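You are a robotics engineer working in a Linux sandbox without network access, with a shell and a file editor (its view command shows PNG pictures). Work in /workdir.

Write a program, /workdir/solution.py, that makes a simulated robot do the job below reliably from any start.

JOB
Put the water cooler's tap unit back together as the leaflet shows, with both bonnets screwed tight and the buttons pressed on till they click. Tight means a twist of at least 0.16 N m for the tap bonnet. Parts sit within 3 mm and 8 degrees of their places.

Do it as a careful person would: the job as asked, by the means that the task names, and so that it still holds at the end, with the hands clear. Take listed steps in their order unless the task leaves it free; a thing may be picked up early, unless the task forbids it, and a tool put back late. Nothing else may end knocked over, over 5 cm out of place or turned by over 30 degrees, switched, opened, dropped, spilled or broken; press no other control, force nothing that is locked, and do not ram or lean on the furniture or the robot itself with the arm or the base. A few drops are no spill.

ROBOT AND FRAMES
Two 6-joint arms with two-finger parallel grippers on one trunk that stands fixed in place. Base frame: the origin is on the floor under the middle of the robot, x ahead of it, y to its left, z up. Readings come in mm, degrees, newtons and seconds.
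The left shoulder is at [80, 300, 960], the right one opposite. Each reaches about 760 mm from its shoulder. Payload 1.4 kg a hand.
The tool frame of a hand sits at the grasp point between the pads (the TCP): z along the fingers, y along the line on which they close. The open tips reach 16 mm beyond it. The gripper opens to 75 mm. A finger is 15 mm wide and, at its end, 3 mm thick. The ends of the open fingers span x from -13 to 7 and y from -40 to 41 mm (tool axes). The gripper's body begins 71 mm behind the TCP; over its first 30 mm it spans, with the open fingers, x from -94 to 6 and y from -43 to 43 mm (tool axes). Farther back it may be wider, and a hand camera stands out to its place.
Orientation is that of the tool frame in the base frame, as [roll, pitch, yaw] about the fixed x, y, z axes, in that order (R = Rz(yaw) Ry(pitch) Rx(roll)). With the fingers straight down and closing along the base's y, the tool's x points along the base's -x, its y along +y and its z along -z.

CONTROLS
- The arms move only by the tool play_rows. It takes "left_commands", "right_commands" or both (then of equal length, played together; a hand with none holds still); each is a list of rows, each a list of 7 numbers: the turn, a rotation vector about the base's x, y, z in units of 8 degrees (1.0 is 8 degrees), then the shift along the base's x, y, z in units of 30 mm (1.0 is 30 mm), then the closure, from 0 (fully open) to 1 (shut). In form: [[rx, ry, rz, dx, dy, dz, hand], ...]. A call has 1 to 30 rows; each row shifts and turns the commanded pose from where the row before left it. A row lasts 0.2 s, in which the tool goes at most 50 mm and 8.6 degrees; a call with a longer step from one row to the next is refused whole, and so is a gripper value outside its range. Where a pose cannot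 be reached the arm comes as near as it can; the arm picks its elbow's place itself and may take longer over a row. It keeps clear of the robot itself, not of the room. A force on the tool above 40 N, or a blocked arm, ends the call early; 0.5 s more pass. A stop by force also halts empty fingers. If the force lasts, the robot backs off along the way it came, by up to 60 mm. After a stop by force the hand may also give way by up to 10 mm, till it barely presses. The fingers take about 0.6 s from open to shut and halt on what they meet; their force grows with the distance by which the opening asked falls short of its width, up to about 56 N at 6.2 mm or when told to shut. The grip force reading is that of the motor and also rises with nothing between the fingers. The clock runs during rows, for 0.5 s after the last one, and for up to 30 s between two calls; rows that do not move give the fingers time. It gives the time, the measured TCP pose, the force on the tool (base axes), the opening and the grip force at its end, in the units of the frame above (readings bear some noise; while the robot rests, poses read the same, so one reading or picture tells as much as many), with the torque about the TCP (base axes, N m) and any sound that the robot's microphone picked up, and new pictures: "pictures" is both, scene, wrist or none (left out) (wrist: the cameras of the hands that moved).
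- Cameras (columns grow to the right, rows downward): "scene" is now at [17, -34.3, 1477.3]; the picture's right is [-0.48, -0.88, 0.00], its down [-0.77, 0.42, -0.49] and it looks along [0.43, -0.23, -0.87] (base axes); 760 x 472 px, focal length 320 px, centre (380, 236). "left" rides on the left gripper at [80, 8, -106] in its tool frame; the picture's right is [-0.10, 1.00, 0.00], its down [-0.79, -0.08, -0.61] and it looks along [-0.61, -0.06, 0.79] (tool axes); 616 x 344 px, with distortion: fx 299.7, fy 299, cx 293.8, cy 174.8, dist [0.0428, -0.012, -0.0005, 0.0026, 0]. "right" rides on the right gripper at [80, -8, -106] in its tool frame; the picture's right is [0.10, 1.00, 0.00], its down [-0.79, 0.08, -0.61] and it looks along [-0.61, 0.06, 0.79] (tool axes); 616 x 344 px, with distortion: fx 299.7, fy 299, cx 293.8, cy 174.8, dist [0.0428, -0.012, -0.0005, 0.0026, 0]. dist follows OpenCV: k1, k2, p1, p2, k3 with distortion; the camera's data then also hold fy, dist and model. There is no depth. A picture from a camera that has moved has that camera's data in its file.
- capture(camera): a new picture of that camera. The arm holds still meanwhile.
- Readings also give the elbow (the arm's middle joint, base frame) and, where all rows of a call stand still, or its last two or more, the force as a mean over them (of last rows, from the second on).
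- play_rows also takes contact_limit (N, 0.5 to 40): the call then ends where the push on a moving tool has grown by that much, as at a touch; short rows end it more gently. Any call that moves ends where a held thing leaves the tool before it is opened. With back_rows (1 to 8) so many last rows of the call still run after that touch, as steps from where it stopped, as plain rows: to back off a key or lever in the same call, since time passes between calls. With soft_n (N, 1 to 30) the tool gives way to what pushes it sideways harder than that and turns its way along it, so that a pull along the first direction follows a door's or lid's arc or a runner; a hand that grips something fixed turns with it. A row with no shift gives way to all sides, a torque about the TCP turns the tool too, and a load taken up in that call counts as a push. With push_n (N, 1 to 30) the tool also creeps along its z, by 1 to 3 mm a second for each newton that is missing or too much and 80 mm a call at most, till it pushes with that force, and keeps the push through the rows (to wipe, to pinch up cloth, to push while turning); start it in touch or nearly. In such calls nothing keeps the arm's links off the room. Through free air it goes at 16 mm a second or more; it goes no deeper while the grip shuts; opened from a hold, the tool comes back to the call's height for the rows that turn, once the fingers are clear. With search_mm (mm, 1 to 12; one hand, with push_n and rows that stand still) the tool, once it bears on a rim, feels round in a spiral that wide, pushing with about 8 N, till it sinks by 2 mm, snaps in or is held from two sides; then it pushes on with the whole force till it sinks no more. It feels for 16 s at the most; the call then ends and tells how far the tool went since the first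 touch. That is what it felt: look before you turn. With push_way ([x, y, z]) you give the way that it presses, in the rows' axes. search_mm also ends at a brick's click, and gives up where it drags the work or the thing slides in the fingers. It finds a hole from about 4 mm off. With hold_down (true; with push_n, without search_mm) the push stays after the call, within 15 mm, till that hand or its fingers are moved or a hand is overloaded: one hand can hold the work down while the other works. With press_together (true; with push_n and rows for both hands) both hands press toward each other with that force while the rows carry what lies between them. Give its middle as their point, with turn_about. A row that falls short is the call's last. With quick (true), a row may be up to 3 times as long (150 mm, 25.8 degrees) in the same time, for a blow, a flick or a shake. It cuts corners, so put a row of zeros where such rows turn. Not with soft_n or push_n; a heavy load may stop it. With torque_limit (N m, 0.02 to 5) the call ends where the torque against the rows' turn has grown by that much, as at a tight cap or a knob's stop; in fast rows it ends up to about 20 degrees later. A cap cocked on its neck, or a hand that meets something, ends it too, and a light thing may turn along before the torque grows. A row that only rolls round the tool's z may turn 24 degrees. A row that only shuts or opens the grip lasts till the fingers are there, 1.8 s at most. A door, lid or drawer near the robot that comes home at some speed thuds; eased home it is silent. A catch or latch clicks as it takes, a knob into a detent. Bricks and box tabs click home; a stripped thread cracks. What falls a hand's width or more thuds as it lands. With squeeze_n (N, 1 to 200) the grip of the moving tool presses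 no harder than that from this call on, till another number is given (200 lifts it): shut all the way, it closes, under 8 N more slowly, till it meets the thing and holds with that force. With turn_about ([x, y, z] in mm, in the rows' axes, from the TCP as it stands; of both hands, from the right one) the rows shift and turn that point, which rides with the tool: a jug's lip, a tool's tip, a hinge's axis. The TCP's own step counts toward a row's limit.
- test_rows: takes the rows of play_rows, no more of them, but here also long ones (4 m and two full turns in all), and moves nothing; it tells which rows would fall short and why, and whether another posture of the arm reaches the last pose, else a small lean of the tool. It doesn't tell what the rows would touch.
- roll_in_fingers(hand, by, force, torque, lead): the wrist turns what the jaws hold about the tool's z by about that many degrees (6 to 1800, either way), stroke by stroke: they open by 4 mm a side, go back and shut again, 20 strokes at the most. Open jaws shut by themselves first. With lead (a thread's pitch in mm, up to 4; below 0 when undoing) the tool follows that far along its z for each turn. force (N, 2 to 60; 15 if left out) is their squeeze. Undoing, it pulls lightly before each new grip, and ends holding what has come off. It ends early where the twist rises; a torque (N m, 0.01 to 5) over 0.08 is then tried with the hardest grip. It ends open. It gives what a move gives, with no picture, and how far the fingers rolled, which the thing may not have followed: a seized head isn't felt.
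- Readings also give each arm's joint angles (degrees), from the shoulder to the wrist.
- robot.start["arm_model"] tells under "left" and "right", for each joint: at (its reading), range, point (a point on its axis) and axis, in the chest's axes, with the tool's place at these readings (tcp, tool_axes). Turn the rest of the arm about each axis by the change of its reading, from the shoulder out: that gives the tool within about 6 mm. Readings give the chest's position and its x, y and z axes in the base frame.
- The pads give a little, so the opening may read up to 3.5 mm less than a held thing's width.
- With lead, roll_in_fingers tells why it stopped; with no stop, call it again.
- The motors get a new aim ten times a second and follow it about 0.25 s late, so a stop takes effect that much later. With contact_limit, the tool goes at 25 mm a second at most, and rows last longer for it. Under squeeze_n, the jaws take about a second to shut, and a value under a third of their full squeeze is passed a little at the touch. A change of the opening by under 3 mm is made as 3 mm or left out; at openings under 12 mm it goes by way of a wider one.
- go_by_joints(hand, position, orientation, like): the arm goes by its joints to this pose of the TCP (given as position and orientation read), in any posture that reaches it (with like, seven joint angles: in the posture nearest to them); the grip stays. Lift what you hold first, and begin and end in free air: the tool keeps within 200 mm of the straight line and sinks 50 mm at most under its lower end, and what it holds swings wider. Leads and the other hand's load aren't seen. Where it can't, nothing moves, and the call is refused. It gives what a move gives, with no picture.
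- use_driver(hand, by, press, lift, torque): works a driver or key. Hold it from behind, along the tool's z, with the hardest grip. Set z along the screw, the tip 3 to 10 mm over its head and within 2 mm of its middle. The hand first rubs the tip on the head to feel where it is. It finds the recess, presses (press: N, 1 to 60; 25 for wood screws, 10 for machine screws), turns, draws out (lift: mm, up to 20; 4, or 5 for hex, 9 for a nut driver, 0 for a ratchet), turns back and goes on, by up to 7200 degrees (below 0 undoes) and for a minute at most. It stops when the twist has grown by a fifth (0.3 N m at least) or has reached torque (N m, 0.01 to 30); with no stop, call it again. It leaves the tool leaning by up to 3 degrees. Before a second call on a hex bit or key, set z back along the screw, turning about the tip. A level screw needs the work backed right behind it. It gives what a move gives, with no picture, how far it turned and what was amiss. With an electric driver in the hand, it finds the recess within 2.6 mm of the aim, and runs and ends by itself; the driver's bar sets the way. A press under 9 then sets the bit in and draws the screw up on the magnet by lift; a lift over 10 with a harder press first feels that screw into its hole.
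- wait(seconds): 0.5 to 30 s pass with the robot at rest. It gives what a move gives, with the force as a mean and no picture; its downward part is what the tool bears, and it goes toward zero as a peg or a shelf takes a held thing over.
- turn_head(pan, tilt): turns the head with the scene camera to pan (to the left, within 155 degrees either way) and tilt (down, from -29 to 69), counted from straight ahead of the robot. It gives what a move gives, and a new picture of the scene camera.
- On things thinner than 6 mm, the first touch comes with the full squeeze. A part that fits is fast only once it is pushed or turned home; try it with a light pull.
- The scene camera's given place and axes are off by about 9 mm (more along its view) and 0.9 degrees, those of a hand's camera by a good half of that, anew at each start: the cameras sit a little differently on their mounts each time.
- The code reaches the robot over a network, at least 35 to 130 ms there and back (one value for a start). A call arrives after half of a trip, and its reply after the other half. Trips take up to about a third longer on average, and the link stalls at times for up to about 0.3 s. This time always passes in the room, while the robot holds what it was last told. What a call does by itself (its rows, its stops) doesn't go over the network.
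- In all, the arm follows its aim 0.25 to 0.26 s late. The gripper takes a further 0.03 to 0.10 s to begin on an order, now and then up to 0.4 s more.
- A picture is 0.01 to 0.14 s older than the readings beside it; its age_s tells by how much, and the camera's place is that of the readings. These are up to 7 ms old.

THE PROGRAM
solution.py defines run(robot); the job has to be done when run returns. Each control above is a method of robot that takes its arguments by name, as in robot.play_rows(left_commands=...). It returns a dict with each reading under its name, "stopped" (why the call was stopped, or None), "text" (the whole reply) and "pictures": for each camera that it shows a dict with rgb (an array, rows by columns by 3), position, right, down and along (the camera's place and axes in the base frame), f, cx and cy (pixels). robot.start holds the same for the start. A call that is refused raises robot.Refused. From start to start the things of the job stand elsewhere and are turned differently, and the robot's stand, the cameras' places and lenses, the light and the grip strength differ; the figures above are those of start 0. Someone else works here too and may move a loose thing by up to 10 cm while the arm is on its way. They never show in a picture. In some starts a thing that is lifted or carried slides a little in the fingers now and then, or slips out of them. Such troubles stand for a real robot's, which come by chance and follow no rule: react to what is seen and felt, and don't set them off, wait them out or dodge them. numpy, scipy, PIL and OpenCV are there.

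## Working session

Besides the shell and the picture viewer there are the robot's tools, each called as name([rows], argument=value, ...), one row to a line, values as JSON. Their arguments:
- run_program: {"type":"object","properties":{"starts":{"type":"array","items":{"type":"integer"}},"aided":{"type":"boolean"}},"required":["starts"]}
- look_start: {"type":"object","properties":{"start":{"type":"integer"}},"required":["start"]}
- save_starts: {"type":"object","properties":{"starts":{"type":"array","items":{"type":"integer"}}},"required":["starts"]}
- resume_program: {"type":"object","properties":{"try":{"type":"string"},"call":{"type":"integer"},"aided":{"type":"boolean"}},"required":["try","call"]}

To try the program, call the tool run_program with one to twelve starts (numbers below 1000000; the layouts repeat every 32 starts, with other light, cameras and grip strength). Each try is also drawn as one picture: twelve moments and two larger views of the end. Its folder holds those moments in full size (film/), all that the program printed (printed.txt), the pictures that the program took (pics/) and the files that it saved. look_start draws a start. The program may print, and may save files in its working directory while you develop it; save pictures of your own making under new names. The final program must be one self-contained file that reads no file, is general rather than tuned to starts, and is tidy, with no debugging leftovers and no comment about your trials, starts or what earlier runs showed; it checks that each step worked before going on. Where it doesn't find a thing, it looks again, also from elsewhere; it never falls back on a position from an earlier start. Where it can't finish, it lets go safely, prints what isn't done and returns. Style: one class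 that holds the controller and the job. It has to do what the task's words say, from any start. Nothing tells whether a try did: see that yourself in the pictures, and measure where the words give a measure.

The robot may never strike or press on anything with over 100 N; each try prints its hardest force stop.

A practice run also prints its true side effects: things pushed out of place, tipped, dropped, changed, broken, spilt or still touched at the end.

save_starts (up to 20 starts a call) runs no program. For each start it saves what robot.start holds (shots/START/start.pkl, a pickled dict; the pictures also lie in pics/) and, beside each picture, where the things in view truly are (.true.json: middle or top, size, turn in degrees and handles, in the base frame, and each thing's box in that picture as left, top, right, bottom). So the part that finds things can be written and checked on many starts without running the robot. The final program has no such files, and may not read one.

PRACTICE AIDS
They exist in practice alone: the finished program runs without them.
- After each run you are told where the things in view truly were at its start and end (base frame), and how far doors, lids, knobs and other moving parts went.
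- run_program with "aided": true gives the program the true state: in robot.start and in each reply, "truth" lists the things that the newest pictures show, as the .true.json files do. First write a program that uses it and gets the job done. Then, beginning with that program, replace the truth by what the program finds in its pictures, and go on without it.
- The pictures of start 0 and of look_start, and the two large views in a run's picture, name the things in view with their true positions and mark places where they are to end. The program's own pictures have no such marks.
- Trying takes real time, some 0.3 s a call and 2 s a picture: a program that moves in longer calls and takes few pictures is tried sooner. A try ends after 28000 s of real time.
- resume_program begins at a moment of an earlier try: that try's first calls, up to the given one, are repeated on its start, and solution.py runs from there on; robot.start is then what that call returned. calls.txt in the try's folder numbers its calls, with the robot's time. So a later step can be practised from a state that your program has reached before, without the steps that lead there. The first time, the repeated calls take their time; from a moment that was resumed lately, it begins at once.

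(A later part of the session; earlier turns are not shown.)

```bash
cd /workdir; cat src/f_job.py | sed -n 1,520p
```

```text
    # ------------------------------------------------------------ looking

    def observe(self, hand, target, prefer, ranges=(220, 290, 370), room=30, keep_clear=(), below=0.18):
        """Brings a hand's camera to see the target clear of the fingers, along a line that prefer rates high."""
        if hand.opening < 70:
            self.set_opening(hand, 75)
        obstacles, screens = (np.array([*self.obstacles(hand, without), *keep_clear])
                              for without in ((), [self.other(hand).held]))
        points, camera, options = self.hand_points(hand.opening), self.local(hand.camera), []
        ray = camera[:3, :3] @ unit(np.array([0, -below, 1]))
        for distance, lean, swing in product(ranges, range(-24, 61, 12), range(-60, 61, 15)):
            axes = tool_axes(azimuth(target - hand.shoulder) + swing * DEG, lean * DEG)
            frame = pose(axes, target - carry(axes, camera[:3, 3] + distance * ray))
            joints = backward(self.base(hand), frame)
            if self.spare(hand, joints, frame) > 4:
                ease = 1 - 0.05 * joints[4] ** 2 - 0.05 * joints[5] ** 2 - max(55 - joints[2] / DEG, 0) / 100
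                options.append((prefer(carry(axes, ray)) * ease / distance ** 0.7, frame, joints))
        failures = 0
        for _, frame, joints in sorted(options, key=lambda option: -option[0]):
            sight = np.linspace((frame @ camera)[:3, 3], target, 60)[:-8]
            if distances(screens, sight).min() > 4 and self.clearance(hand, joints, points, obstacles, 70) > room:
                failures += 1
                if self.travel(hand, frame, ROOMS[:2]) or failures == 3:
                    break
        return failures and np.abs(self.miss(hand, frame, PAD)[3:]).max() < 30

    @staticmethod
    def slanting(ray):
        """Rates lines of sight by how well they show both a seat's top and its side."""
        return 1 - abs(ray[2] + 0.6)

    def recheck(self, views, thing, others=()):
        """Fits a thing where it should be and, if that fits badly, where it may have slid to.

        Returns whether the pictures show it, or None where it is out of their sight.
        """
        need, before = self.least_support(thing), (self.state, self.doubt.copy())
        support = self.fit(views, [thing, *others], need)
        if not 0 <= support < need + 0.25:
            return True if support > 0 else None
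        after, (self.state, self.doubt) = (self.state, self.doubt), before
        if thing is self.unit:
            self.loosen(thing, (0, 0, 3), (5, 5, 0))
            if views[0].camera.parent.arm:
                drift = views[0].camera.parent.states[6:12]
                self.doubt[drift, drift] += (2 * DRIFT) ** 2
        elif thing.parent.arm:
            self.loosen(thing, (2, 2 if thing.model.radius < 20 else 8, 2), (4, 0.4, 4), PAD)
        elif thing.parent is self.unit:
            self.loosen(thing, (6, 6, 2), (2, 2, 4))
        else:
            tilt = 2.5 * (thing.model.radius > 50)
            self.loosen(thing, (tilt, tilt, 10), (8, 8, tilt), carry(self.local(thing), thing.model.middle))
        better = max(support, need) + 0.12
        if self.fit(views, [thing, *others], better, 2) >= better and (thing is self.unit or self.is_plausible(thing)):
            return True
        self.state, self.doubt = after
        return bool(support >= need)

    def is_plausible(self, part):
        """Whether a part can be where it is believed: between the pads, near its seat, or above the table."""
        if part.parent is self.mat:
            return self.bottom(part) > -2.5
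        if part.parent is self.unit:
            return np.hypot(*self.state[part.states[3:5]]) < 4 + part.model.radius / 4.5
        gripped = carry(self.local(part) @ part.parent.move.grasp.hold, PAD)
        return np.linalg.norm(gripped - PAD) < 4 + part.model.radius / 5

    @staticmethod
    def least_support(thing):
        return 0.35 if thing.name in ('pan', 'spring') else 0.5

    def sight(self, hand):
        """Takes a picture and places the camera by the unit and mat."""
        view = self.look(hand.camera)
        if hand.opening > 4 and not hand.held:
            self.fit([view], hand.fingers)
        self.recheck([view], self.unit, [self.mat])
        return view

    def study(self, part, hands, guide=None, pivots=False):
        """Fits a part to fresh pictures of these hands' cameras. Returns whether they show it."""
        views = [self.sight(hand) for hand in hands]
        if guide:
            self.fit(views, [guide], self.least_support(guide))
        seen = self.recheck(views, part)
        if part.parent is self.mat and part.kind in ALIKE_AT_BOTH_ENDS:
            self.check_way_round(views, part)
        if pivots and part.model.radius < 20:
            self.check_pivot(views, part)
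        return seen

    def agreement(self, views, part):
        """The share of a part's edges that are found, with equal weight for each picture."""
        state, shares = self.state, []
        for view in views:
            shares.append(max(self.refine([view], [part], state, (1.6,)).support, 0))
            self.state = state
        return np.mean(shares)

    def check_pivot(self, views, part):
        """Finds out whether a short part has pivoted between the pads, which takes two pictures to tell."""
        hand, local, share = part.parent, self.local(part), self.agreement(views, part)
        options = [(share + 0.2, self.state.copy(), self.doubt.copy(), part.frame)]
        for angle in (0, -12, 12, -25, 25, -45, 45, -70, 70) if share < 0.75 else ():
            pivoted = shift(*PAD) @ turn(Y * angle * DEG) @ shift(*-PAD) @ local
            self.put(part, hand, self.where(hand) @ pivoted, (1, 5, 1), (3, 0.4, 3), PAD)
            if self.fit(views, [part], 0.6, 2) >= 0.6 and self.is_plausible(part):
                merit = self.agreement(views, part) - abs(angle) / 500
                options.append((merit, self.state.copy(), self.doubt.copy(), part.frame))
        _, self.state, self.doubt, part.frame = max(options, key=lambda option: option[0])
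        if self.local(part)[:3, 2] @ hand.move.grasp.hold[2, :3] < np.cos(17 * DEG):
            self.put(part, hand, self.where(hand) @ inverse(hand.move.grasp.hold), 0, 0)
            self.insist(False, f'the {part.name} has turned in the fingers')

    def check_way_round(self, views, part):
        """Weighs a loose part's pose against the one with its ends swapped, and takes that if it gains the lead."""
        kept, middle, supports = (self.state.copy(), self.doubt.copy(), part.frame), part.model.middle, []
        for frame in [self.where(part) @ shift(*middle) @ turn(Y * angle) @ shift(*-middle) for angle in (0, np.pi)]:
            self.lay(part, frame, 3, 1.5)
            supports.append(self.fit(views, [part], np.inf, 2))
        lead = part.lead + (supports[0] - supports[1]) * (max(supports) > 0.65)
        part.lead = min(lead if lead > -0.08 else -lead, 0.3)
        self.insist(lead > -0.08, f'the {part.name} lies the other way round')
        self.state, self.doubt, part.frame = kept

    def look_from_head(self):
        self.park_both()
        return self.open_view('scene', self.take_reply(self.robot.turn_head(pan=0, tilt=58))['pictures']['scene'])

    def look_down(self, target, ranges, floor=0):
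        """Charted pictures, one or none, of a place from above."""
        for hand in sorted(self.hands, key=lambda hand: -hand.side * target[1]):
            self.park(self.other(hand))
            if not hand.held and self.observe(hand, target, lambda ray: ray[2] ** 2, ranges):
                return [self.chart(self.sight(hand), floor)]
        return []

    def calibrate(self, hand):
        """Learns an arm's errors from pictures of the unit."""
        good = 0
        for x, y, slope in ((-60, 40, 0.6), (0, 0, 0.85), (-40, 90, 0.5), (-100, 0, 0.8), (-60, -40, 0.7)):
            target = carry(self.where(self.unit), [x, y * hand.side, 70])
            if self.observe(hand, target, lambda ray: 1 - abs(ray[2] + slope), (310, 380), 35 if good else 60):
                view = self.look(hand.camera)
                self.fit([view], hand.fingers)
                good += self.fit([view], [self.unit, self.mat], 0.76, 12) >= 0.76
                if good == 2:
                    return
        self.insist(good, f'the {hand.name} camera did not find the unit')

    def survey(self):
        """Finds the unit, the arms' errors and the parts."""
        for _ in range(3):
            overview = self.look_from_head()
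            if self.find_mat(overview):
                break
        self.loosen(self.mat, 0, (6, 6, 0))
        views = []
        for hand in self.hands:
            self.park(self.other(hand))
            self.calibrate(hand)
        for side, (x, y) in product((-1, 1), SURVEY_SPOTS):
            views += self.look_down(carry(self.where(self.mat), [x, y * side, 10]), (310, 380))
        views.append(self.overview())
        for part in self.parts:
            found = self.locate(views, part, RESTS[part.kind][:1])
            if found and found[0][0] > 1.5 and part.kind != 'bonnet':
                self.lay(part, found[0][1], 3, 1.5)
            else:
                self.inspect(views, part, found, RESTS[part.kind][:1])
        for part in self.parts:
            if not part.known:
                self.hunt(part, views)
        self.surveyed = True

    def inspect(self, views, part, found, rests):
        """Looks closely at likely places of a part, and adds the pictures to the views."""
        for _, frame in found:
            if part.known:
                return
            close = self.look_down(carry(frame, part.model.middle), (210, 260, 320), views[0].floor)
            views += close
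            if close:
                self.confirm(close[0], part, frame, rests)

    def overview(self):
        view = self.look_from_head()
        self.recheck([view], self.unit, [self.mat])
        return self.chart(view)

    def hunt(self, part, views=()):
        """Looks for a part from more and more places, beginning where it was last seen."""
        mat, last, views = self.where(self.mat), self.where(part)[:3, 3], [*views] or [self.overview()]
        spots = [carry(mat, [x, y * side, 10]) for x, y in SURVEY_SPOTS + SPARE_SPOTS for side in (1, -1)]
        spots = sorted([last * [1, 1, 0] + (TABLE + 10) * Z, *spots], key=lambda spot: np.linalg.norm(spot - last))
        for first in range(0, len(spots), 3):
            for spot in spots[first:first + 3]:
                views += self.look_down(spot, (310, 380))
            self.inspect(views, part, self.locate(views, part, RESTS[part.kind]), RESTS[part.kind])
            if part.known:
                return

    def search_seat(self, part, side):
        """Looks with both hands for a part that has come to rest on its seat, or askew over it."""
        home, need = self.where(self.unit) @ seat(part.kind, side), self.least_support(part) + 0.2
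        doubt = ((5, 6, 5), (8, 8, 3)) if part.model.radius > 50 else ((5, 5, 0), (1.5, 1.5, 4))
        for hand in self.hands:
            self.observe(hand, carry(home, part.model.middle), self.slanting)
        views = [self.sight(hand) for hand in self.hands]
        for rise in (0, 5, 10):
            self.put(part, self.unit, shift(z=rise) @ home, *doubt)
            fits = self.fit(views, [part], need, 6) >= need
            part.known = False
            fits = fits and (part.kind != 'spring' or any(self.shows_coils(view, part) for view in views))
            if fits and self.is_plausible(part) and self.misplacement(part, side)[1] > -3.5:
                part.known = True
                return
        if part.kind == 'seal':
            self.search_rim(views, part, carry(home, 19 * Z))

    def search_rim(self, views, part, middle):
        """Looks for a part that lies across a tap's mouth, and from then on treats it as a loose one."""
        def believe(angles, need=np.inf):
            axes = turn(Z * angles[0] * DEG) @ turn(Y * angles[1] * DEG)
            self.put(part, self.mat, shift(*middle) @ axes @ shift(*-part.model.middle), 12, 2,
                     carry(inverse(self.where(self.mat)), middle))
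            return self.fit(views, [part], need, 3)

        colours = np.array([sample(self.chart(view).colours, self.pixels(view, middle)[None])[0, 0] for view in views])
        if self.colour_misfit(colours, part).min() < 6:
            part.known = believe(max(product(range(0, 360, 45), (35, 70, 110)), key=believe), 0.7) >= 0.7

    def shows_coils(self, view, part):
        """Whether a picture is striped along a spring's axis, which a bare stem is not."""
        heights = np.linspace(4, 16, 25)
        spots = carry(self.where(part), heights[:, None] * Z)
        pixels, fronts = self.pixels(view, spots), spots + 6.5 * unit(self.where(view.camera)[:3, 3] - spots)
        if self.covered(view, fronts).any() or not in_picture(self.lens(view), pixels, 4).all():
            return False
        shades = sample(np.log(view.rgb.astype(np.float32).mean(2) + 10), pixels[None])[0]
        return np.std(shades - np.polyval(np.polyfit(heights, shades, 2), heights)) > 0.05

    def seek(self, part, side):
        """Looks for a lost part on the table and on the unit, first where it was last seen."""
        off = np.abs(self.middle(part) - self.where(self.unit)[:3, 3])
        over_unit = self.bottom(part) > 11 and (off[:2] < (75, 120)).all()
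        if not over_unit:
            self.hunt(part)
        if not part.known:
            self.search_seat(part, side)
        if not part.known and over_unit:
            self.hunt(part)
        if not part.known and ('pan', 0) in self.placed:
            self.search_tray(part)

    def search_tray(self, part):
        """Looks for a part that has fallen into the pan or onto the grille."""
        floor, views = 40 if ('grille', 0) in self.placed else 14.2, []
        for y in (-50, 50):
            views += self.look_down(carry(self.where(self.unit), [0, y, floor + 14]), (240, 310), floor)
        rests = [shift(z=floor) @ rest for rest in RESTS[part.kind]]
        if views:
            self.inspect(views, part, self.locate(views, part, rests), rests)

    # ------------------------------------------------------------ taking and laying down

    def approach(self, hand, part, hold, opening):
        """Brings the open fingers round a part, looking at it on the way."""
        def goal(distance):
            return self.backed_off(self.where(part) @ hold, distance)

        self.park(self.other(hand))
        self.set_opening(hand, opening)
        planned = goal(0)
        self.setbacks.append(planned)
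        self.insist(self.travel(hand, goal(75)) or self.travel(hand, goal(50)), f'found no way to the {part.name}')
        for distance in (30, 8, 0):
            if part.parent is self.mat:
                self.loosen(part, 0, (0.5, 0.5, 0))
            if self.study(part, [hand]) is False and part.parent is self.mat:
                part.known, doubted, part.doubted = distance < 30, part.doubted, True
                if not part.known:
                    part.misses.append(carry(self.local(part), part.model.middle))
                self.insist(doubted, f'the {part.name} has moved')
            self.insist(part.known and np.linalg.norm((goal(0) - planned)[:3, 3]) < 10, f'the {part.name} has moved')
            free = not distance or self.glide(hand, goal(distance), contact_limit=15)
            self.insist(free, f'the way to the {part.name} is blocked')
            self.settle(hand, goal(distance), PAD, np.repeat((2, 1.5) if distance else (1.5, 0.8), 3), 5)
            off = np.abs(self.miss(hand, goal(distance), PAD)[3:]).max()
            self.insist(off < 3 + distance / 5, f'the hand did not reach the {part.name}')

    def shut(self, hand, part, grasp):
        self.set_opening(hand, 0, squeeze_n=SQUEEZE[part.kind])
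        if not self.grips(hand, grasp.width) or SQUEEZE[part.kind] < 200:
            self.set_opening(hand, 0)
        if not self.grips(hand, grasp.width):
            self.set_opening(hand, max(hand.opening + 3, grasp.width) + 2 * GAP)
            part.misses.append(carry(self.local(part), part.model.middle))
            part.known = len(part.misses) < 2 or self.is_placed(part)
            self.insist(False, f'the fingers missed the {part.name}')

    def take(self, move):
        hand, part, grasp = move.hand, move.part, move.grasp
        self.approach(hand, part, move.spin @ grasp.hold, grasp.width + 2 * self.gap())
        self.shut(hand, part, grasp)
        self.setbacks.pop()
        part.misses.clear()
        lift = SEATS[part.kind][1] + 8 if part.parent is self.unit else 20
        if part.parent is self.mat and self.bottom(part) < 12:
            part.home = self.local(part)
        part.doubted = False
        off = inverse(self.where(hand)) @ self.where(part) @ move.spin @ grasp.hold
        centred = pose(turn(Y * rotation_vector(off)[1]), carry(off, PAD) * [1, 0, 1]) @ shift(*-PAD)
        self.put(part, hand, self.where(hand) @ centred @ inverse(grasp.hold), (0.7, 1.5, 0.7), (0.6, 0.25, 0.6), PAD)
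        hand.held, hand.move = part, move
        self.carry_on(move, self.glide(hand, shift(z=lift) @ self.where(hand)))
        self.glide(hand, self.backed_off(self.where(hand), 30))
        self.carry_on(move, True)
        self.study(part, [hand])

    def drag(self, move):
        """Hooks a fingertip over a part's rear edge and draws it over the table."""
        hand, part = move.hand, move.part
        self.approach(hand, part, move.hold, DRAG_OPENING)
        part.drags += 1
        self.press(hand, 3, move.tip)
        path = self.line(hand, shift(*move.pull) @ move.sink @ self.where(part) @ move.hold, stride=2.5)
        self.insist(not np.isnan(path).any(), 'the drag is out of reach')
        self.follow(hand, path, learn=False, lead=np.array([self.bend(hand, joints, 1.5, move.tip) for joints in path]))
        self.let_up(hand)
        self.lay(part, shift(*move.pull) @ self.where(part), 0, 0)
        self.glide(hand, shift(*-0.1 * move.pull + 45 * Z) @ self.where(hand), learn=False)
        part.known = False

    def carry_on(self, move, arrived):
        """Checks a stage of a carry, and allows for a little sliding in the fingers."""
        self.insist(arrived, f'the way with the {move.part.name} is blocked')
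        self.loosen(move.part, (0.2, 1, 0.2), (0.4, 0.05, 0.4), PAD)

    def destination(self, move):
        """Where the part is to go. A seat follows the part that it rests on or slides over."""
        if move.side is None:
            return self.where(self.mat) @ move.target
        frame = np.eye(4)
        if move.guide:
            guide = self.local(move.guide)
            top = carry(guide, Z * move.guide.model.corners[:, 2].max())
            frame = shift(top[0], top[1] - move.side * TAP_SPACING) @ turn(Z * azimuth(guide[:3, 0]) * (not move.side))
        return self.where(self.unit) @ frame @ move.aside @ move.target

    def goal(self, move, height):
        return shift(z=height) @ self.destination(move) @ inverse(self.local(move.part))

    def foot(self, move):
        """The point of a held part that leads the way, in the tool's frame."""
        return carry(self.local(move.part), move.toe)

    def height(self, move):
        return carry(self.where(move.part) - self.destination(move), move.toe)[2]

    def release(self, move, parent, frame, turns, shifts):
        """Opens the fingers round a part that is then expected at frame, and draws back."""
        hand = move.hand
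        self.put(move.part, parent, frame, turns, shifts)
        hand.held = None
        self.set_opening(hand, max(hand.opening, move.grasp.width) + 2 * GAP - 2)
        self.withdraw(hand)

    def withdraw(self, hand):
        if not self.glide(hand, self.backed_off(self.where(hand), 50)):
            self.get_clear(hand)

    def lay_down(self, move):
        hand, part = move.hand, move.part
        self.park(self.other(hand))
        self.carry_on(move, self.travel(hand, self.goal(move, 40)))
        self.study(part, [hand])
        self.carry_on(move, self.glide(hand, self.goal(move, 10)))
        self.study(part, [hand])
        self.settle(hand, self.goal(move, 4), PAD, (1.5, 1.5, 3, 3, 3, 1), 4)
        self.lower(move, -0.5, 3)
        level = self.destination(move)
        self.release(move, self.mat, shift(*(self.where(part) - level)[:2, 3]) @ level, (0, 0, 3), (2, 2, 0.2))
        self.study(part, [hand])

    # ------------------------------------------------------------ seating

    def watch(self, move, pivots=False):
        """Looks at the part and its seat with both hands' cameras. The grille hides too much of the pan."""
        if move.end and move.hand.held:
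            self.loosen(move.part, (0.3, 2, 0.3), (3, 0.3, 3), PAD)
        return self.study(move.part, self.hands, None if move.part.kind == 'grille' else move.guide, pivots)

    def post_observer(self, move):
        hand = move.hand
        target = self.destination(move)[:3, 3] + [0, -35 * hand.side * abs(move.end), min(SEATS[move.part.kind][1], 30)]
        across, steep = unit(carry(self.where(hand), PAD) - self.where(hand.camera)[:3, 3]), not move.side
        keep_clear = [bounds(self.goal(move, 0), piece.corners) for piece in PALM.pieces + STALK.pieces]
        self.observe(self.other(hand), target, lambda ray: (1 - (ray @ across) ** 2) * np.hypot(*ray[:2]) ** 0.5
                     * (min(-ray[2], 0.7) if steep else 1), keep_clear=keep_clear, below=0.32 if move.end else 0.18)

    def align(self, move, height):
        """Holds the part over its seat, till fresh pictures no longer change the aim."""
        allowed = (0.7, 1.5, 0.4, 0.8, 0.8, 1.2) if move.end else (1.5, 1.5, 8, 0.35, 0.35, 1.2)
        places = []
        for _ in range(5):
            before = self.miss(move.hand, self.goal(move, height), self.foot(move))
            self.watch(move, pivots=True)
            places.append(self.local(self.unit))
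            self.insist(self.unit_shift(places[0]) < 5, f'the hand with the {move.part.name} pushes the unit')
            change = self.miss(move.hand, self.goal(move, height), self.foot(move)) - before
            self.settle(move.hand, self.goal(move, height), self.foot(move), allowed)
            if np.hypot(*change[3:5]) < (1.2 if move.end else 0.7) and np.hypot(*before[3:5]) < 2:
                break

    def unit_shift(self, start):
        """How far either end of the unit has slid from an earlier pose on the mat."""
        return np.linalg.norm(carry(self.local(self.unit) - start, [-80 * Y, 80 * Y]), axis=1).max()

    @staticmethod
    def allowance(move, play):
        return (1, 2, 0.5, play, play, 1.2) if move.part.model.radius > 50 else (2, 2, 8, play, play, 1.2)

    def lower(self, move, height, play=0.5):
        """Sinks the part in short steps, which keeps the push light, till it is at height or sinks no more."""
        stalls = 0
        while stalls < 2 and self.height(move) > height + 0.6:
            before = self.height(move)
            goal = self.goal(move, max(before - 4.5, height - 1 - stalls))
            self.nudge(move.hand, goal, self.foot(move), self.allowance(move, play), learn=False)
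            stalls = stalls + 1 if self.height(move) > before - 0.7 else 0

    def feel(self, move):
        """Slides a part that stays on a rim round its aim with a light push. Returns whether it sank in."""
        hand, foot, rim = move.hand, self.foot(move), self.height(move)
        across = self.where(hand)[:3, 1] * [1, 1, 0]
        for along, aside in FEELS:
            goal = shift(*along * np.cross(across, Z) + aside * across) @ self.goal(move, self.height(move))
            push = self.bend(hand, self.true_joints(hand), 4 if move.part.kind == 'bonnet' else 2.5, foot)
            self.nudge(hand, goal, foot, self.allowance(move, 0.5), learn=False, lead=push)
            if self.height(move) < rim - 2.3:
                move.aside = shift(*-self.miss(hand, self.goal(move, 0), foot)[3:5] / 2) @ move.aside
                return True
        self.let_up(hand)
        return False

    def insert(self, move):
        """Lowers a part till it has entered its seat, feeling for the way in wherever it catches."""
        for _ in range(3):
            self.lower(move, 0)
            if self.height(move) < ENTERED[move.part.kind] or not self.feel(move):
                break
        return self.height(move) < ENTERED[move.part.kind]

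    @staticmethod
    def choose_corner(move):
        """Lets a long part lead with its front corner at the hand's end."""
        along = carry(move.target @ move.grasp.hold, PAD)[1]
        move.end = np.sign(along) if abs(along) > 10 else move.hand.side
        sole = move.part.model.corners[move.part.model.corners[:, 2] < 1].max(0)
        move.toe = sole * [-1, move.end, 0] * np.sign(move.target[1, 1])

    @staticmethod
    def aim(move, back, inward, roll, yaw):
        """Aims the leading point back and inward of its place, with the other end raised and swung back (degrees)."""
        toe = carry(move.target, move.toe)
        swing = turn(move.end * np.array([-roll, 0, yaw]) * DEG)
        move.aside = shift(*toe + [back, -move.end * inward, 0]) @ swing @ shift(*-toe)

    def slot_in(self, move):
        """Sinks a long part by one corner, slides that to the end wall and then lets the other end down.

        Once the wall is felt, the aim stays just behind it, since a harder push makes the corner climb.
        """
        (back, _, floor), hand, foot, inward = ENTRIES[move.part.kind], move.hand, self.foot(move), -2.5
        self.lower(move, floor, 1)
        for roll in (3, 2, -0.3):
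            self.aim(move, back, inward, roll, 0.5)
            goal = self.goal(move, max(self.height(move) - 3, floor - 1))
            self.nudge(hand, goal, foot, self.allowance(move, 1), learn=False)
            self.settle(hand, goal, foot, (0.5, 2, 0.6, 1.2, 1.6, 1.6), 1, learn=False)
            inward += max(move.end * self.miss(hand, goal, foot)[4] - 1, 0)

    def tuck(self, move):
        """Draws a tilted tray part forward till its low edge is at the rim, so that it settles in squarely."""
        hand, allowed = move.hand, (0.6, 2, 0.3, 0.5, 1.2, 1.2) if move.end else (2, 2, 8, 0.5, 0.5, 1)
        if move.end:
            self.watch(move)
        for pull in (1, 2):
            self.aim(move, -pull * TUCKS[move.part.kind], -0.4, -0.2, 0)
            goal, foot = self.goal(move, max(self.height(move) - 1, ENTRIES[move.part.kind][2] + 0.5)), self.foot(move)
            goal = shift(y=-abs(move.end) * self.miss(hand, goal, foot)[4]) @ goal
            push = self.bend(hand, self.true_joints(hand), 1.5 * abs(move.end), foot)
            self.settle(hand, goal, foot, allowed, 2, learn=False, lead=push)
            blocked = self.miss(hand, goal, foot)[3] < -2.2
            self.watch(move)
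            if blocked or self.low_edge(move)[:, 0].max() < 0.7:
                break

    def low_edge(self, move):
        """For each end of a held part, how far its lowest front point is behind and above its place."""
        corners = move.part.model.corners[move.part.model.corners[:, 2] < 3]
        home = self.destination(move) @ inverse(move.aside @ move.target) @ seat(move.part.kind, move.side)
        placed = carry(inverse(home) @ self.where(move.part), corners)
        left = placed[:, 1] > placed[:, 1].mean()
        return np.array([placed[left].min(0), placed[~left].min(0)])[:, ::2] - corners.min(0)[::2]

    def is_home(self, move):
        """Whether a held part has clicked, or has sunk into its seat at both ends."""
        if move.part.kind == 'button':
            return 'snap' in self.sounds
        behind, above = self.low_edge(move).T
        highest, farthest = HOME[move.part.kind]
        return above.max() < highest and -max(farthest, 4) < behind.min() and behind.max() < farthest

    def mate(self, move):
        """Brings a held part home, trying again where it stays on a rim."""
        hand, part, depth = move.hand, move.part, SEATS[move.part.kind][1]
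```

```bash
cd /workdir; cat src/f_job.py | sed -n 520,770p
```

```text
        hand, part, depth = move.hand, move.part, SEATS[move.part.kind][1]
        if part.model.radius > 50:
            self.choose_corner(move)
        self.aim(move, *ENTRIES.get(part.kind, (0, 0))[:2], 3, 0.5)
        self.park(self.other(hand))
        self.carry_on(move, any(self.travel(hand, self.goal(move, depth + rise)) for rise in (22, 14, 7)))
        self.study(part, [hand])
        self.carry_on(move, self.glide(hand, self.goal(move, depth + 6)))
        self.post_observer(move)
        self.setbacks.append(self.goal(move, 0))
        start, entry = self.local(self.unit), move.aside
        for _ in range(4):
            move.aside, self.sounds = entry, ''
            self.align(move, depth + 3)
            if part.kind == 'bonnet':
                self.lower(move, 22, 1)
                self.align(move, 20)
            if move.end:
                self.slot_in(move)
            elif self.insert(move):
                for force in PRESSES.get(part.kind, ()):
                    if 'snap' not in self.sounds:
                        self.press(hand, force, self.foot(move))
            self.let_up(hand)
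            self.loosen(self.unit, (0, 0, 0.2), (0.3, 0.3, 0))
            self.doubt[hand.states[6:12], hand.states[6:12]] += BACKLASH ** 2
            if move.side and move.guide:
                self.loosen(move.guide, (0, 0, 0.1), (0.3, 0.3, 0))
            self.carry_on(move, True)
            self.tuck(move) if part.kind in TUCKS else self.watch(move)
            if self.is_home(move):
                return
            raised = shift(z=depth + 5 - self.height(move)) @ self.where(hand)
            self.carry_on(move, self.glide(hand, raised, learn=False))
            self.insist(self.unit_shift(start) < 10, f'the {part.name} drags the unit')
        self.insist(False, f'the {part.name} did not go home')

    def misplacement(self, part, side):
        """How far a part is from its seat: sideways and upward in mm, and its tilt in degrees."""
        off = inverse(self.where(self.unit) @ seat(part.kind, side)) @ self.where(part)
        middle = carry(off, part.model.middle) - part.model.middle
        return np.array([np.hypot(*middle[:2]), middle[2], np.arccos(min(off[2, 2], 1)) / DEG])

    def sits(self, part, side):
        return (self.misplacement(part, side) < SITS[part.kind]).all()

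    def leave_seated(self, move):
        """Lets go of a part on its seat and checks that it sits, in doubt also from elsewhere."""
        part = move.part

        def expected():
            turns = (2, 1.5, 0.5) if part.model.radius > 50 else (3, 3, 0)
            return self.unit, self.where(self.unit) @ seat(part.kind, move.side), turns, (0.8, 0.8, 1.5)

        self.release(move, *expected())
        seen = self.watch(move)
        for hand in self.hands:
            if not (seen and self.sits(part, move.side)) and self.observe(hand, self.middle(part), self.slanting):
                self.put(part, *expected())
                seen = self.study(part, self.hands)
        part.known = seen
        self.insist(seen, f'the {part.name} fell off its seat')
        self.insist(self.sits(part, move.side), f'the {part.name} sits askew')
        if part.kind == 'pan':
            self.put(part, self.unit, expected()[1] @ shift(-PAN_PLAY), (0, 0, 0.15), (0.3, 0.5, 0.05))

    # ------------------------------------------------------------ screwing

    def twist(self, hand, part, angle, step, limit):
        """Turns the gripped bonnet clockwise, pressing it down. Gives the angle reached and whether it jammed."""
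        axis, start = shift(*self.where(part)[:3, 3]), self.where(hand)
        path = [backward(self.base(hand), axis @ turn(-Z * turned) @ inverse(axis) @ start)
                for turned in np.linspace(0, angle, int(np.ceil(angle / DEG / step - 0.01)) + 1)]
        self.insist(not np.isnan(path).any(), 'the turn is out of reach')
        force = next((force for force in (6, 3) if self.press(hand, force, PAD)), 0)
        bends = np.array([self.bend(hand, joints, force, PAD) for joints in path[1:]])
        done = self.follow(hand, path[1:], learn=False, lead=bends, torque_limit=limit)
        self.let_up(hand)
        return -rotation_vector(self.where(hand) @ inverse(start))[2], not done

    def start_thread(self, move):
        """Gives the bonnet its first turn as far as there is room, then lets go."""
        hand, part = move.hand, move.part
        self.park(self.other(hand))
        axis, obstacles, angle = shift(*self.where(part)[:3, 3]), self.obstacles(hand), 0
        while angle < 60 * DEG:
            turned = axis @ turn(-Z * (angle + 10 * DEG)) @ inverse(axis) @ self.where(hand)
            if not self.rate_pose(hand, turned, STROKE_OPENING, obstacles):
                break
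            angle += 10 * DEG
        if angle:
            self.twist(hand, part, angle, 2, 0.2)
        started = self.where(self.unit) @ shift(z=7) @ seat('bonnet', move.side)
        self.release(move, self.unit, started, (1, 1, 0), (0.4, 0.4, 2))

    def screw(self, part, side):
        """Turns a bonnet down stroke by stroke, till a fresh grip can't turn it any farther."""
        hand, grasp, first, last = self.plan_strokes(part)

        def tool(spin):
            return shift(*self.where(part)[:3, 3]) @ turn(Z * spin) @ grasp.hold

        self.approach(hand, part, inverse(self.where(part)) @ tool(first), STROKE_OPENING)
        jammed, total = False, 0
        while total < 5.5 * 2 * np.pi:
            self.shut(hand, part, grasp)
            yaw = azimuth(self.local(self.unit)[:3, 0])
            if jammed:
                turned, tight = self.twist(hand, part, 12 * DEG, 0.6, 0.28)
            else:
                turned, tight = self.twist(hand, part, first - last, 3, 0.18)
            total += max(turned, 20 * DEG)
            self.set_opening(hand, STROKE_OPENING)
            tap = carry(self.local(self.unit), self.local(part)[:3, 3])
            self.loosen(self.unit, (0, 0, 1.5 if jammed or tight else 0.3), (0.4, 0.4, 0), tap)
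            self.loosen(part, 0, (0, 0, 0.5))
            if jammed or tight:
                self.study(part, [hand])
            dragged = yaw - azimuth(self.local(self.unit)[:3, 0]) > 2 * DEG
            if (jammed and tight or dragged) and self.misplacement(part, side)[1] < 1.5:
                self.withdraw(hand)
                return
            jammed = tight and not jammed
            now = azimuth((self.where(hand) @ inverse(grasp.hold))[:3, 0])
            spins = np.linspace(now, first, int(abs(first - now) / DEG / 6) + 2)[1:]
            back = [backward(self.base(hand), tool(spin)) for spin in spins]
            self.insist(not np.isnan(back).any() and self.follow(hand, back), 'the way round the bonnet is blocked')
            self.study(part, [hand])
            self.settle(hand, tool(first), PAD, (1.5, 1.5, 5, 0.8, 0.8, 1.5), 3)
        self.insist(False, 'the bonnet does not get tight')

    # ------------------------------------------------------------ the job

    def get_clear(self, hand):
        """Draws a hand that is close to something back along the line that gains the most room."""
        points, obstacles, here = self.hand_points(hand.opening, hand.held), self.obstacles(hand), self.where(hand)
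        now, options = self.clearance(hand, self.true_joints(hand), points, obstacles), []
        goals = [self.backed_off(here, 45), shift(z=30) @ here, shift(*-40 * here[:3, 2]) @ here, shift(-40) @ here]
        for merit, goal in zip((3, 6 if hand.held else 0, 0, -3), goals):
            path = self.line(hand, goal)
            if not np.isnan(path).any():
                room = [self.clearance(hand, joints, points, obstacles, 20) for joints in path]
                options.append((merit + np.mean(room) + 5 * min(min(room) - now, 0), goal))
        merit, goal = max(options, key=lambda option: option[0], default=(now, here))
        if now < 15 and merit > now + 1:
            self.glide(hand, goal, learn=False)

    def recover(self):
        """After trouble: gets both hands clear, and lays down what is still held if there is a place for it."""
        for hand in self.hands:
            part = hand.held
            if part and not self.grips(hand, hand.move.grasp.width):
                if self.pinches(hand):
                    self.let_go(hand)
                self.put(part, self.mat, self.where(part), 0, 0)
                part.known, hand.held = False, None
            self.get_clear(hand)
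        for hand in self.hands:
            if hand.held:
                self.park(self.other(hand))
                stop = self.plan_stop(hand)
                if stop:
                    self.lay_down(stop)

    def let_go(self, hand):
        """Last resort for a held part: straight down till it rests on something."""
        part, hand.held = hand.held, None
        self.glide(hand, shift(z=-self.bottom(part)) @ self.where(hand), learn=False, contact_limit=6)
        self.release(hand.move, self.mat, self.where(part), 0, 0)

    def is_placed(self, part):
        return any(part is placed for placed in self.placed.values())

    def fetch(self, name, side):
        """Takes a part for a step, after a new search if it is lost or two tries have failed.

        Gives the carry that it is on; None if it was only dragged free, or already sits.
        """
        parts = [part for part in self.parts if part.name == name and not self.is_placed(part)]
        for part in parts:
            if not part.known or part.failures > 1:
                self.park_both()
                part.known, part.failures = False, 0
                self.seek(part, side)
            if part.known and part.parent is self.unit and part.kind not in PRESSES and self.sits(part, side):
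                self.placed[name, side] = part
                return None
        parts = [part for part in parts if part.known]
        parts = [part for part in parts if part.parent is self.unit] or parts
        self.insist(parts, f'the {name} is not to be seen')
        self.park_both()
        move = self.plan(parts, side)
        move.part.failures += 1
        if move.pull is not None:
            self.drag(move)
            return None
        self.take(move)
        move.part.failures = 0
        return move

    def advance(self, name, side):
        """Makes one carry of a step. Returns whether the step is then done."""
        self.recover()
        if not self.surveyed:
            self.survey()
        if (name, side) not in self.placed:
            move = next((hand.move for hand in self.hands if hand.held), None) or self.fetch(name, side)
            if move and move.side is None:
                self.lay_down(move)
            if not move or move.side is None:
                return False
            move.guide = self.placed.get((GUIDES.get(move.part.kind), side))
            self.mate(move)
            self.start_thread(move) if name == 'bonnet' else self.leave_seated(move)
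            self.placed[name, side] = move.part
        if name == 'bonnet':
            self.screw(self.placed[name, side], side)
        return True

    def attempt(self, action, *arguments):
        """Gives what the action gives, or None where it runs into trouble."""
        try:
            return action(*arguments)
        except (RuntimeError, self.robot.Refused) as trouble:
            print(f'Trouble: {trouble}')
            return None

    def install(self, name, side):
        self.setbacks.clear()
        return any(self.attempt(self.advance, name, side) for _ in range(20))

    def run(self):
        for number, (name, side) in enumerate(STEPS):
            if not self.install(name, side):
                print('Not done:', ', '.join(name for name, _ in STEPS[number:]))
                break
        else:
            print('The tap unit is assembled.')
        self.attempt(self.recover)
        for hand in self.hands:
            if hand.held:
                self.attempt(self.let_go, hand)
            self.attempt(self.park, hand)


def run(robot):
    TapUnitJob(robot).run()
```

```bash
cd /workdir; cat runs/051_start514/printed.txt | cut -c1-200 | head -80; ls runs/051_start514 ; ls runs/051_start514/film | head -20; wc -l runs/051_start514/calls.txt
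```

```text
Trouble: the grille slipped out
Trouble: the way with the spring is blocked
Trouble: found no way to the bonnet
Trouble: the bonnet has moved
Trouble: the way with the blue button is blocked
Trouble: the way with the blue button is blocked
Trouble: the blue button slipped out
Trouble: the blue button has moved
Trouble: the way with the blue button is blocked
Trouble: the way with the blue button is blocked
Trouble: the way with the blue button is blocked
Trouble: the way with the blue button is blocked
Trouble: the way with the blue button is blocked
Trouble: the way with the blue button is blocked
Trouble: the way with the blue button is blocked
Trouble: the way with the blue button is blocked
Trouble: the way with the blue button is blocked
Trouble: the way with the blue button is blocked
Trouble: the way with the blue button is blocked
Trouble: the way with the blue button is blocked
Trouble: the way with the blue button is blocked
Trouble: the way with the blue button is blocked
Not done: blue button, grey button
Trouble: the way with the blue button is blocked
Trouble: the left hand did not get out of the way
calls.txt
film
film.png
pics
printed.txt
solution.py
00_0s.png
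01_79s.png
02_158s.png
03_319s.png
04_474s.png
05_810s.png
06_1002s.png
07_1375s.png
08_1695s.png
09_2324s.png
10_2607s.png
11_2900s.png
2024 runs/051_start514/calls.txt
```

View /workdir/runs/051_start514/film.png

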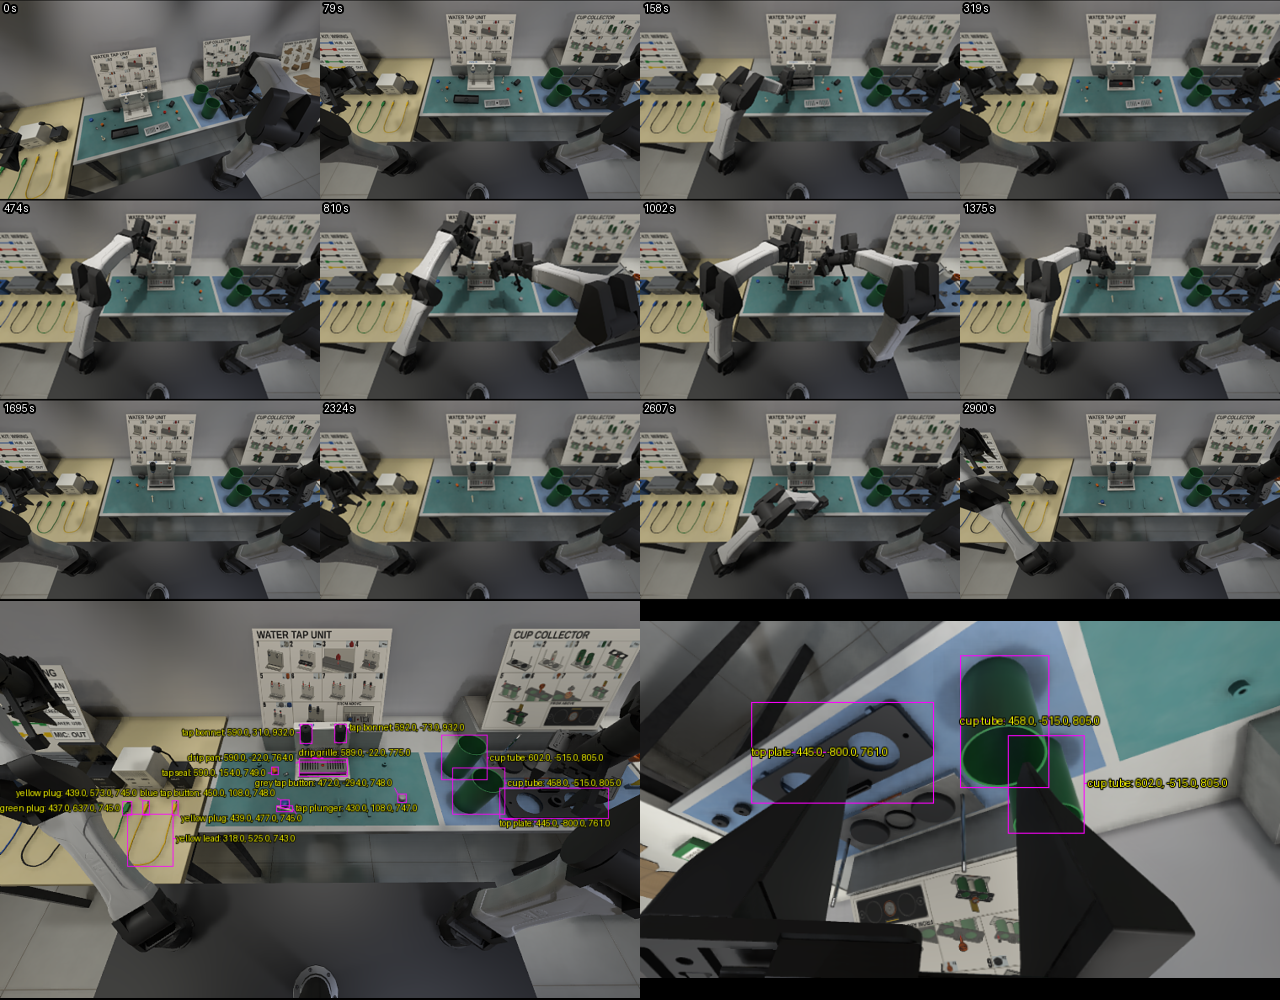

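```bash
cd /workdir; cat dev/pm.py; sed -n 1,12p runs/051_start514/calls.txt | cut -c1-250; grep -n -i "stop\|slip\|left the\|thud\|snap" runs/051_start514/calls.txt | cut -c1-220 | head -70
```

```text
# pm.py RUN a b cols scale : montage of raw pics of a run between numbers
import cv2,glob,os,sys,numpy as np
run,a,b,cols,sc=sys.argv[1],int(sys.argv[2]),int(sys.argv[3]),int(sys.argv[4]),float(sys.argv[5])
num=lambda f:int(os.path.basename(f).split('_')[0])
fs=sorted([f for f in glob.glob(f'/workdir/runs/{run}/pics/*.png') if a<=num(f)<=b],key=num); T=[]
for f in fs:
    im=cv2.imread(f); im=cv2.convertScaleAbs(im,alpha=235/max(60,np.percentile(im,99)))
    if 'scene' not in f: im=im[::-1,::-1]
    im=cv2.resize(im,(int(616*sc),int(344*sc)),interpolation=cv2.INTER_AREA); cv2.putText(im,os.path.basename(f)[:-4],(4,16),0,.55,(0,255,255),2); T.append(im)
while len(T)%cols: T.append(T[0]*0)
cv2.imwrite('/tmp/a.png',np.vstack([np.hstack(T[i:i+cols]) for i in range(0,len(T),cols)]))
1 2.4 s play_rows
2 4.5 s play_rows
3 5.8 s turn_head
4 10.8 s play_rows
5 10.9 s capture
6 13.7 s play_rows
7 13.8 s capture
8 19.8 s play_rows
9 24.4 s play_rows
10 24.4 s capture
11 29.1 s play_rows
12 29.1 s capture
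```

```bash
cd /workdir; awk '$2>380 && $2<1130 && $4=="capture"{printf "%s:%s ", $1,$2}' runs/051_start514/calls.txt; echo; ls runs/051_start514/pics | grep png | sort -n | sed -n '1,400p' | tr '\n' ' ' | sed 's/.png//g; s/_left/L/g; s/_right/R/g; s/_scene/S/g'
```

```text
208:392.4 211:400.6 212:400.9 218:405.8 219:406.0 220:406.7 221:406.9 240:422.1 241:422.4 244:424.3 245:424.6 248:428.6 249:428.9 256:452.8 258:455.7 262:459.0 269:467.0 272:475.1 276:483.4 277:483.7 293:499.0 294:499.2 297:503.6 298:503.8 303:523.4 306:526.9 308:529.1 314:536.4 317:548.0 321:557.1 322:557.3 325:559.4 326:559.6 330:562.6 331:562.8 339:571.6 340:571.9 343:575.9 344:576.2 349:598.2 352:601.6 354:603.6 362:612.4 365:624.5 369:633.2 370:633.4 374:636.3 375:636.5 384:643.4 385:643.6 392:648.8 393:649.0 402:656.2 403:656.4 421:671.3 422:671.5 425:675.3 426:675.6 432:699.3 434:702.0 436:703.7 446:714.0 448:721.2 452:729.8 453:730.0 464:739.6 465:739.9 468:743.9 469:744.1 474:766.7 477:770.3 480:772.9 488:781.5 491:791.9 495:799.9 496:800.0 500:804.7 501:804.9 523:825.5 524:825.6 529:842.1 531:844.1 538:851.1 544:869.2 548:873.5 550:875.4 558:884.0 561:895.5 564:902.1 565:902.2 569:904.9 570:905.1 579:912.6 580:912.8 588:920.0 589:920.2 598:927.8 599:928.0 631:954.5 632:954.6 634:956.9 635:957.1 639:961.1 640:961.3 644:965.3 645:965.5 654:973.2 655:973.4 657:975.7 658:975.9 682:995.7 683:995.9 686:999.8 687:1000.1 690:1004.2 691:1004.5 693:1008.5 694:1008.7 699:1029.6 701:1032.2 704:1034.7 711:1042.4 714:1051.0 717:1057.7 718:1058.0 733:1069.4 734:1069.6 737:1073.3 738:1073.6 743:1093.3 746:1097.2 748:1099.3 757:1108.3 761:1125.6 763:1127.6 
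000L 000R 000S 003S 006L 008L 012R 015R 018R 021R 023R 026R 028R 032L 035L 037L 040L 043S 046R 052L 056R 063L 065L 067L 077L 080L 083L 084R 089L 090R 102L 103R 106L 107R 110L 111R 115L 116R 124R 126R 128R 138R 143R 148L 149R 159L 160R 167L 168R 175L 176R 179L 180R 183L 184R 193R 195R 197R 206S 209R 211R 213R 216R 221R 225R 227R 236R 241R 244L 245R 252L 253R 254L 255R 274L 275R 279L 280R 283L 284R 292L 294L 298L 305L 309L 313L 314R 330L 331R 335L 336R 341R 345R 347R 353R 356R 361L 362R 365L 366R 370L 371R 379L 380R 383L 384R 390L 393L 395L 403L 407L 411L 412R 416L 417R 426L 427R 434L 435R 445L 446R 464L 465R 468L 469R 476R 478R 480R 490R 492R 497L 498R 509L 510R 513L 514R 519L 523L 526L 534L 537L 541L 542R 546L 547R 570L 571R 576L 578L 585L 592L 596L 598L 606L 609L 612L 613R 618L 619R 628L 629R 637L 638R 647L 648R 681L 682R 684L 685R 689L 690R 694L 695R 704L 705R 707L 708R 732L 733R 736L 737R 741L 742R 744L 745R 750R 752R 755R 762R 765R 769L 770R 785L 786R 789L 790R 795R 798R 800R 809R 814R 816R 825R 831L 833L 836L 841L 845L 849L 850R 853L 854R 862L 863R 868L 869R 874L 875R 892L 893R 896L 897R 900L 901R 904L 905R 908L 909R 928L 929R 931L 932R 935L 936R 939L 940R 949L 950R 959L 960R 976L 977R 980L 981R 984L 985R 988L 989R 1002L 1003R 1005L 1006R 1009L 1010R 1013L 1014R 1018L 1019R 1028L 1029R 1042L 1043R 1050L 1051R 1057L 1058R 1062L 1063R 1068L 1069R 1092L 1093R 1105L 1107L 1110L 1121L 1129L 1140L 1151L 1162L 1171L 1179L 1190L 1198L 1207L 1218L 1226L 1228L 1237L 1244L 1247S 1251L 1253L 1255L 1257L 1262L 1264L 1267L 1273L 1277L 1279L 1288L 1295L 1298L 1301L 1310L 1313L 1316L 1317R 1325L 1326R 1332L 1333R 1338L 1339R 1344L 1345R 1358L 1359R 1360L 1361R 1376L 1377R 1389L 1391L 1394L 1405L 1414L 1425L 1437L 1448L 1459L 1467L 1479L 1487L 1495L 1505L 1511L 1513L 1522L 1529L 1532L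 1534L 1541L 1544L 1547L 1548R 1551L 1552R 1556L 1557R 1560L 1561R 1566L 1567R 1582L 1583R 1585L 1586R 1589L 1590R 1593L 1594R 1598L 1599R 1604L 1605R 1614L 1615R 1619L 1621L 1627L 1633L 1639L 1641L 1648L 1651L 1654L 1655R 1658L 1659R 1668L 1669R 1683L 1684R 1686L 1687R 1691L 1692R 1698L 1699R 1703L 1704R 1706L 1707R 1722L 1723R 1725L 1726R 1735L 
```

```bash
cd /workdir; export OMP_NUM_THREADS=1 OPENBLAS_NUM_THREADS=1; rm -f /tmp/a.png; python3 dev/pm.py 051_start514 519 650 4 0.62
```

```text
(no output)
```

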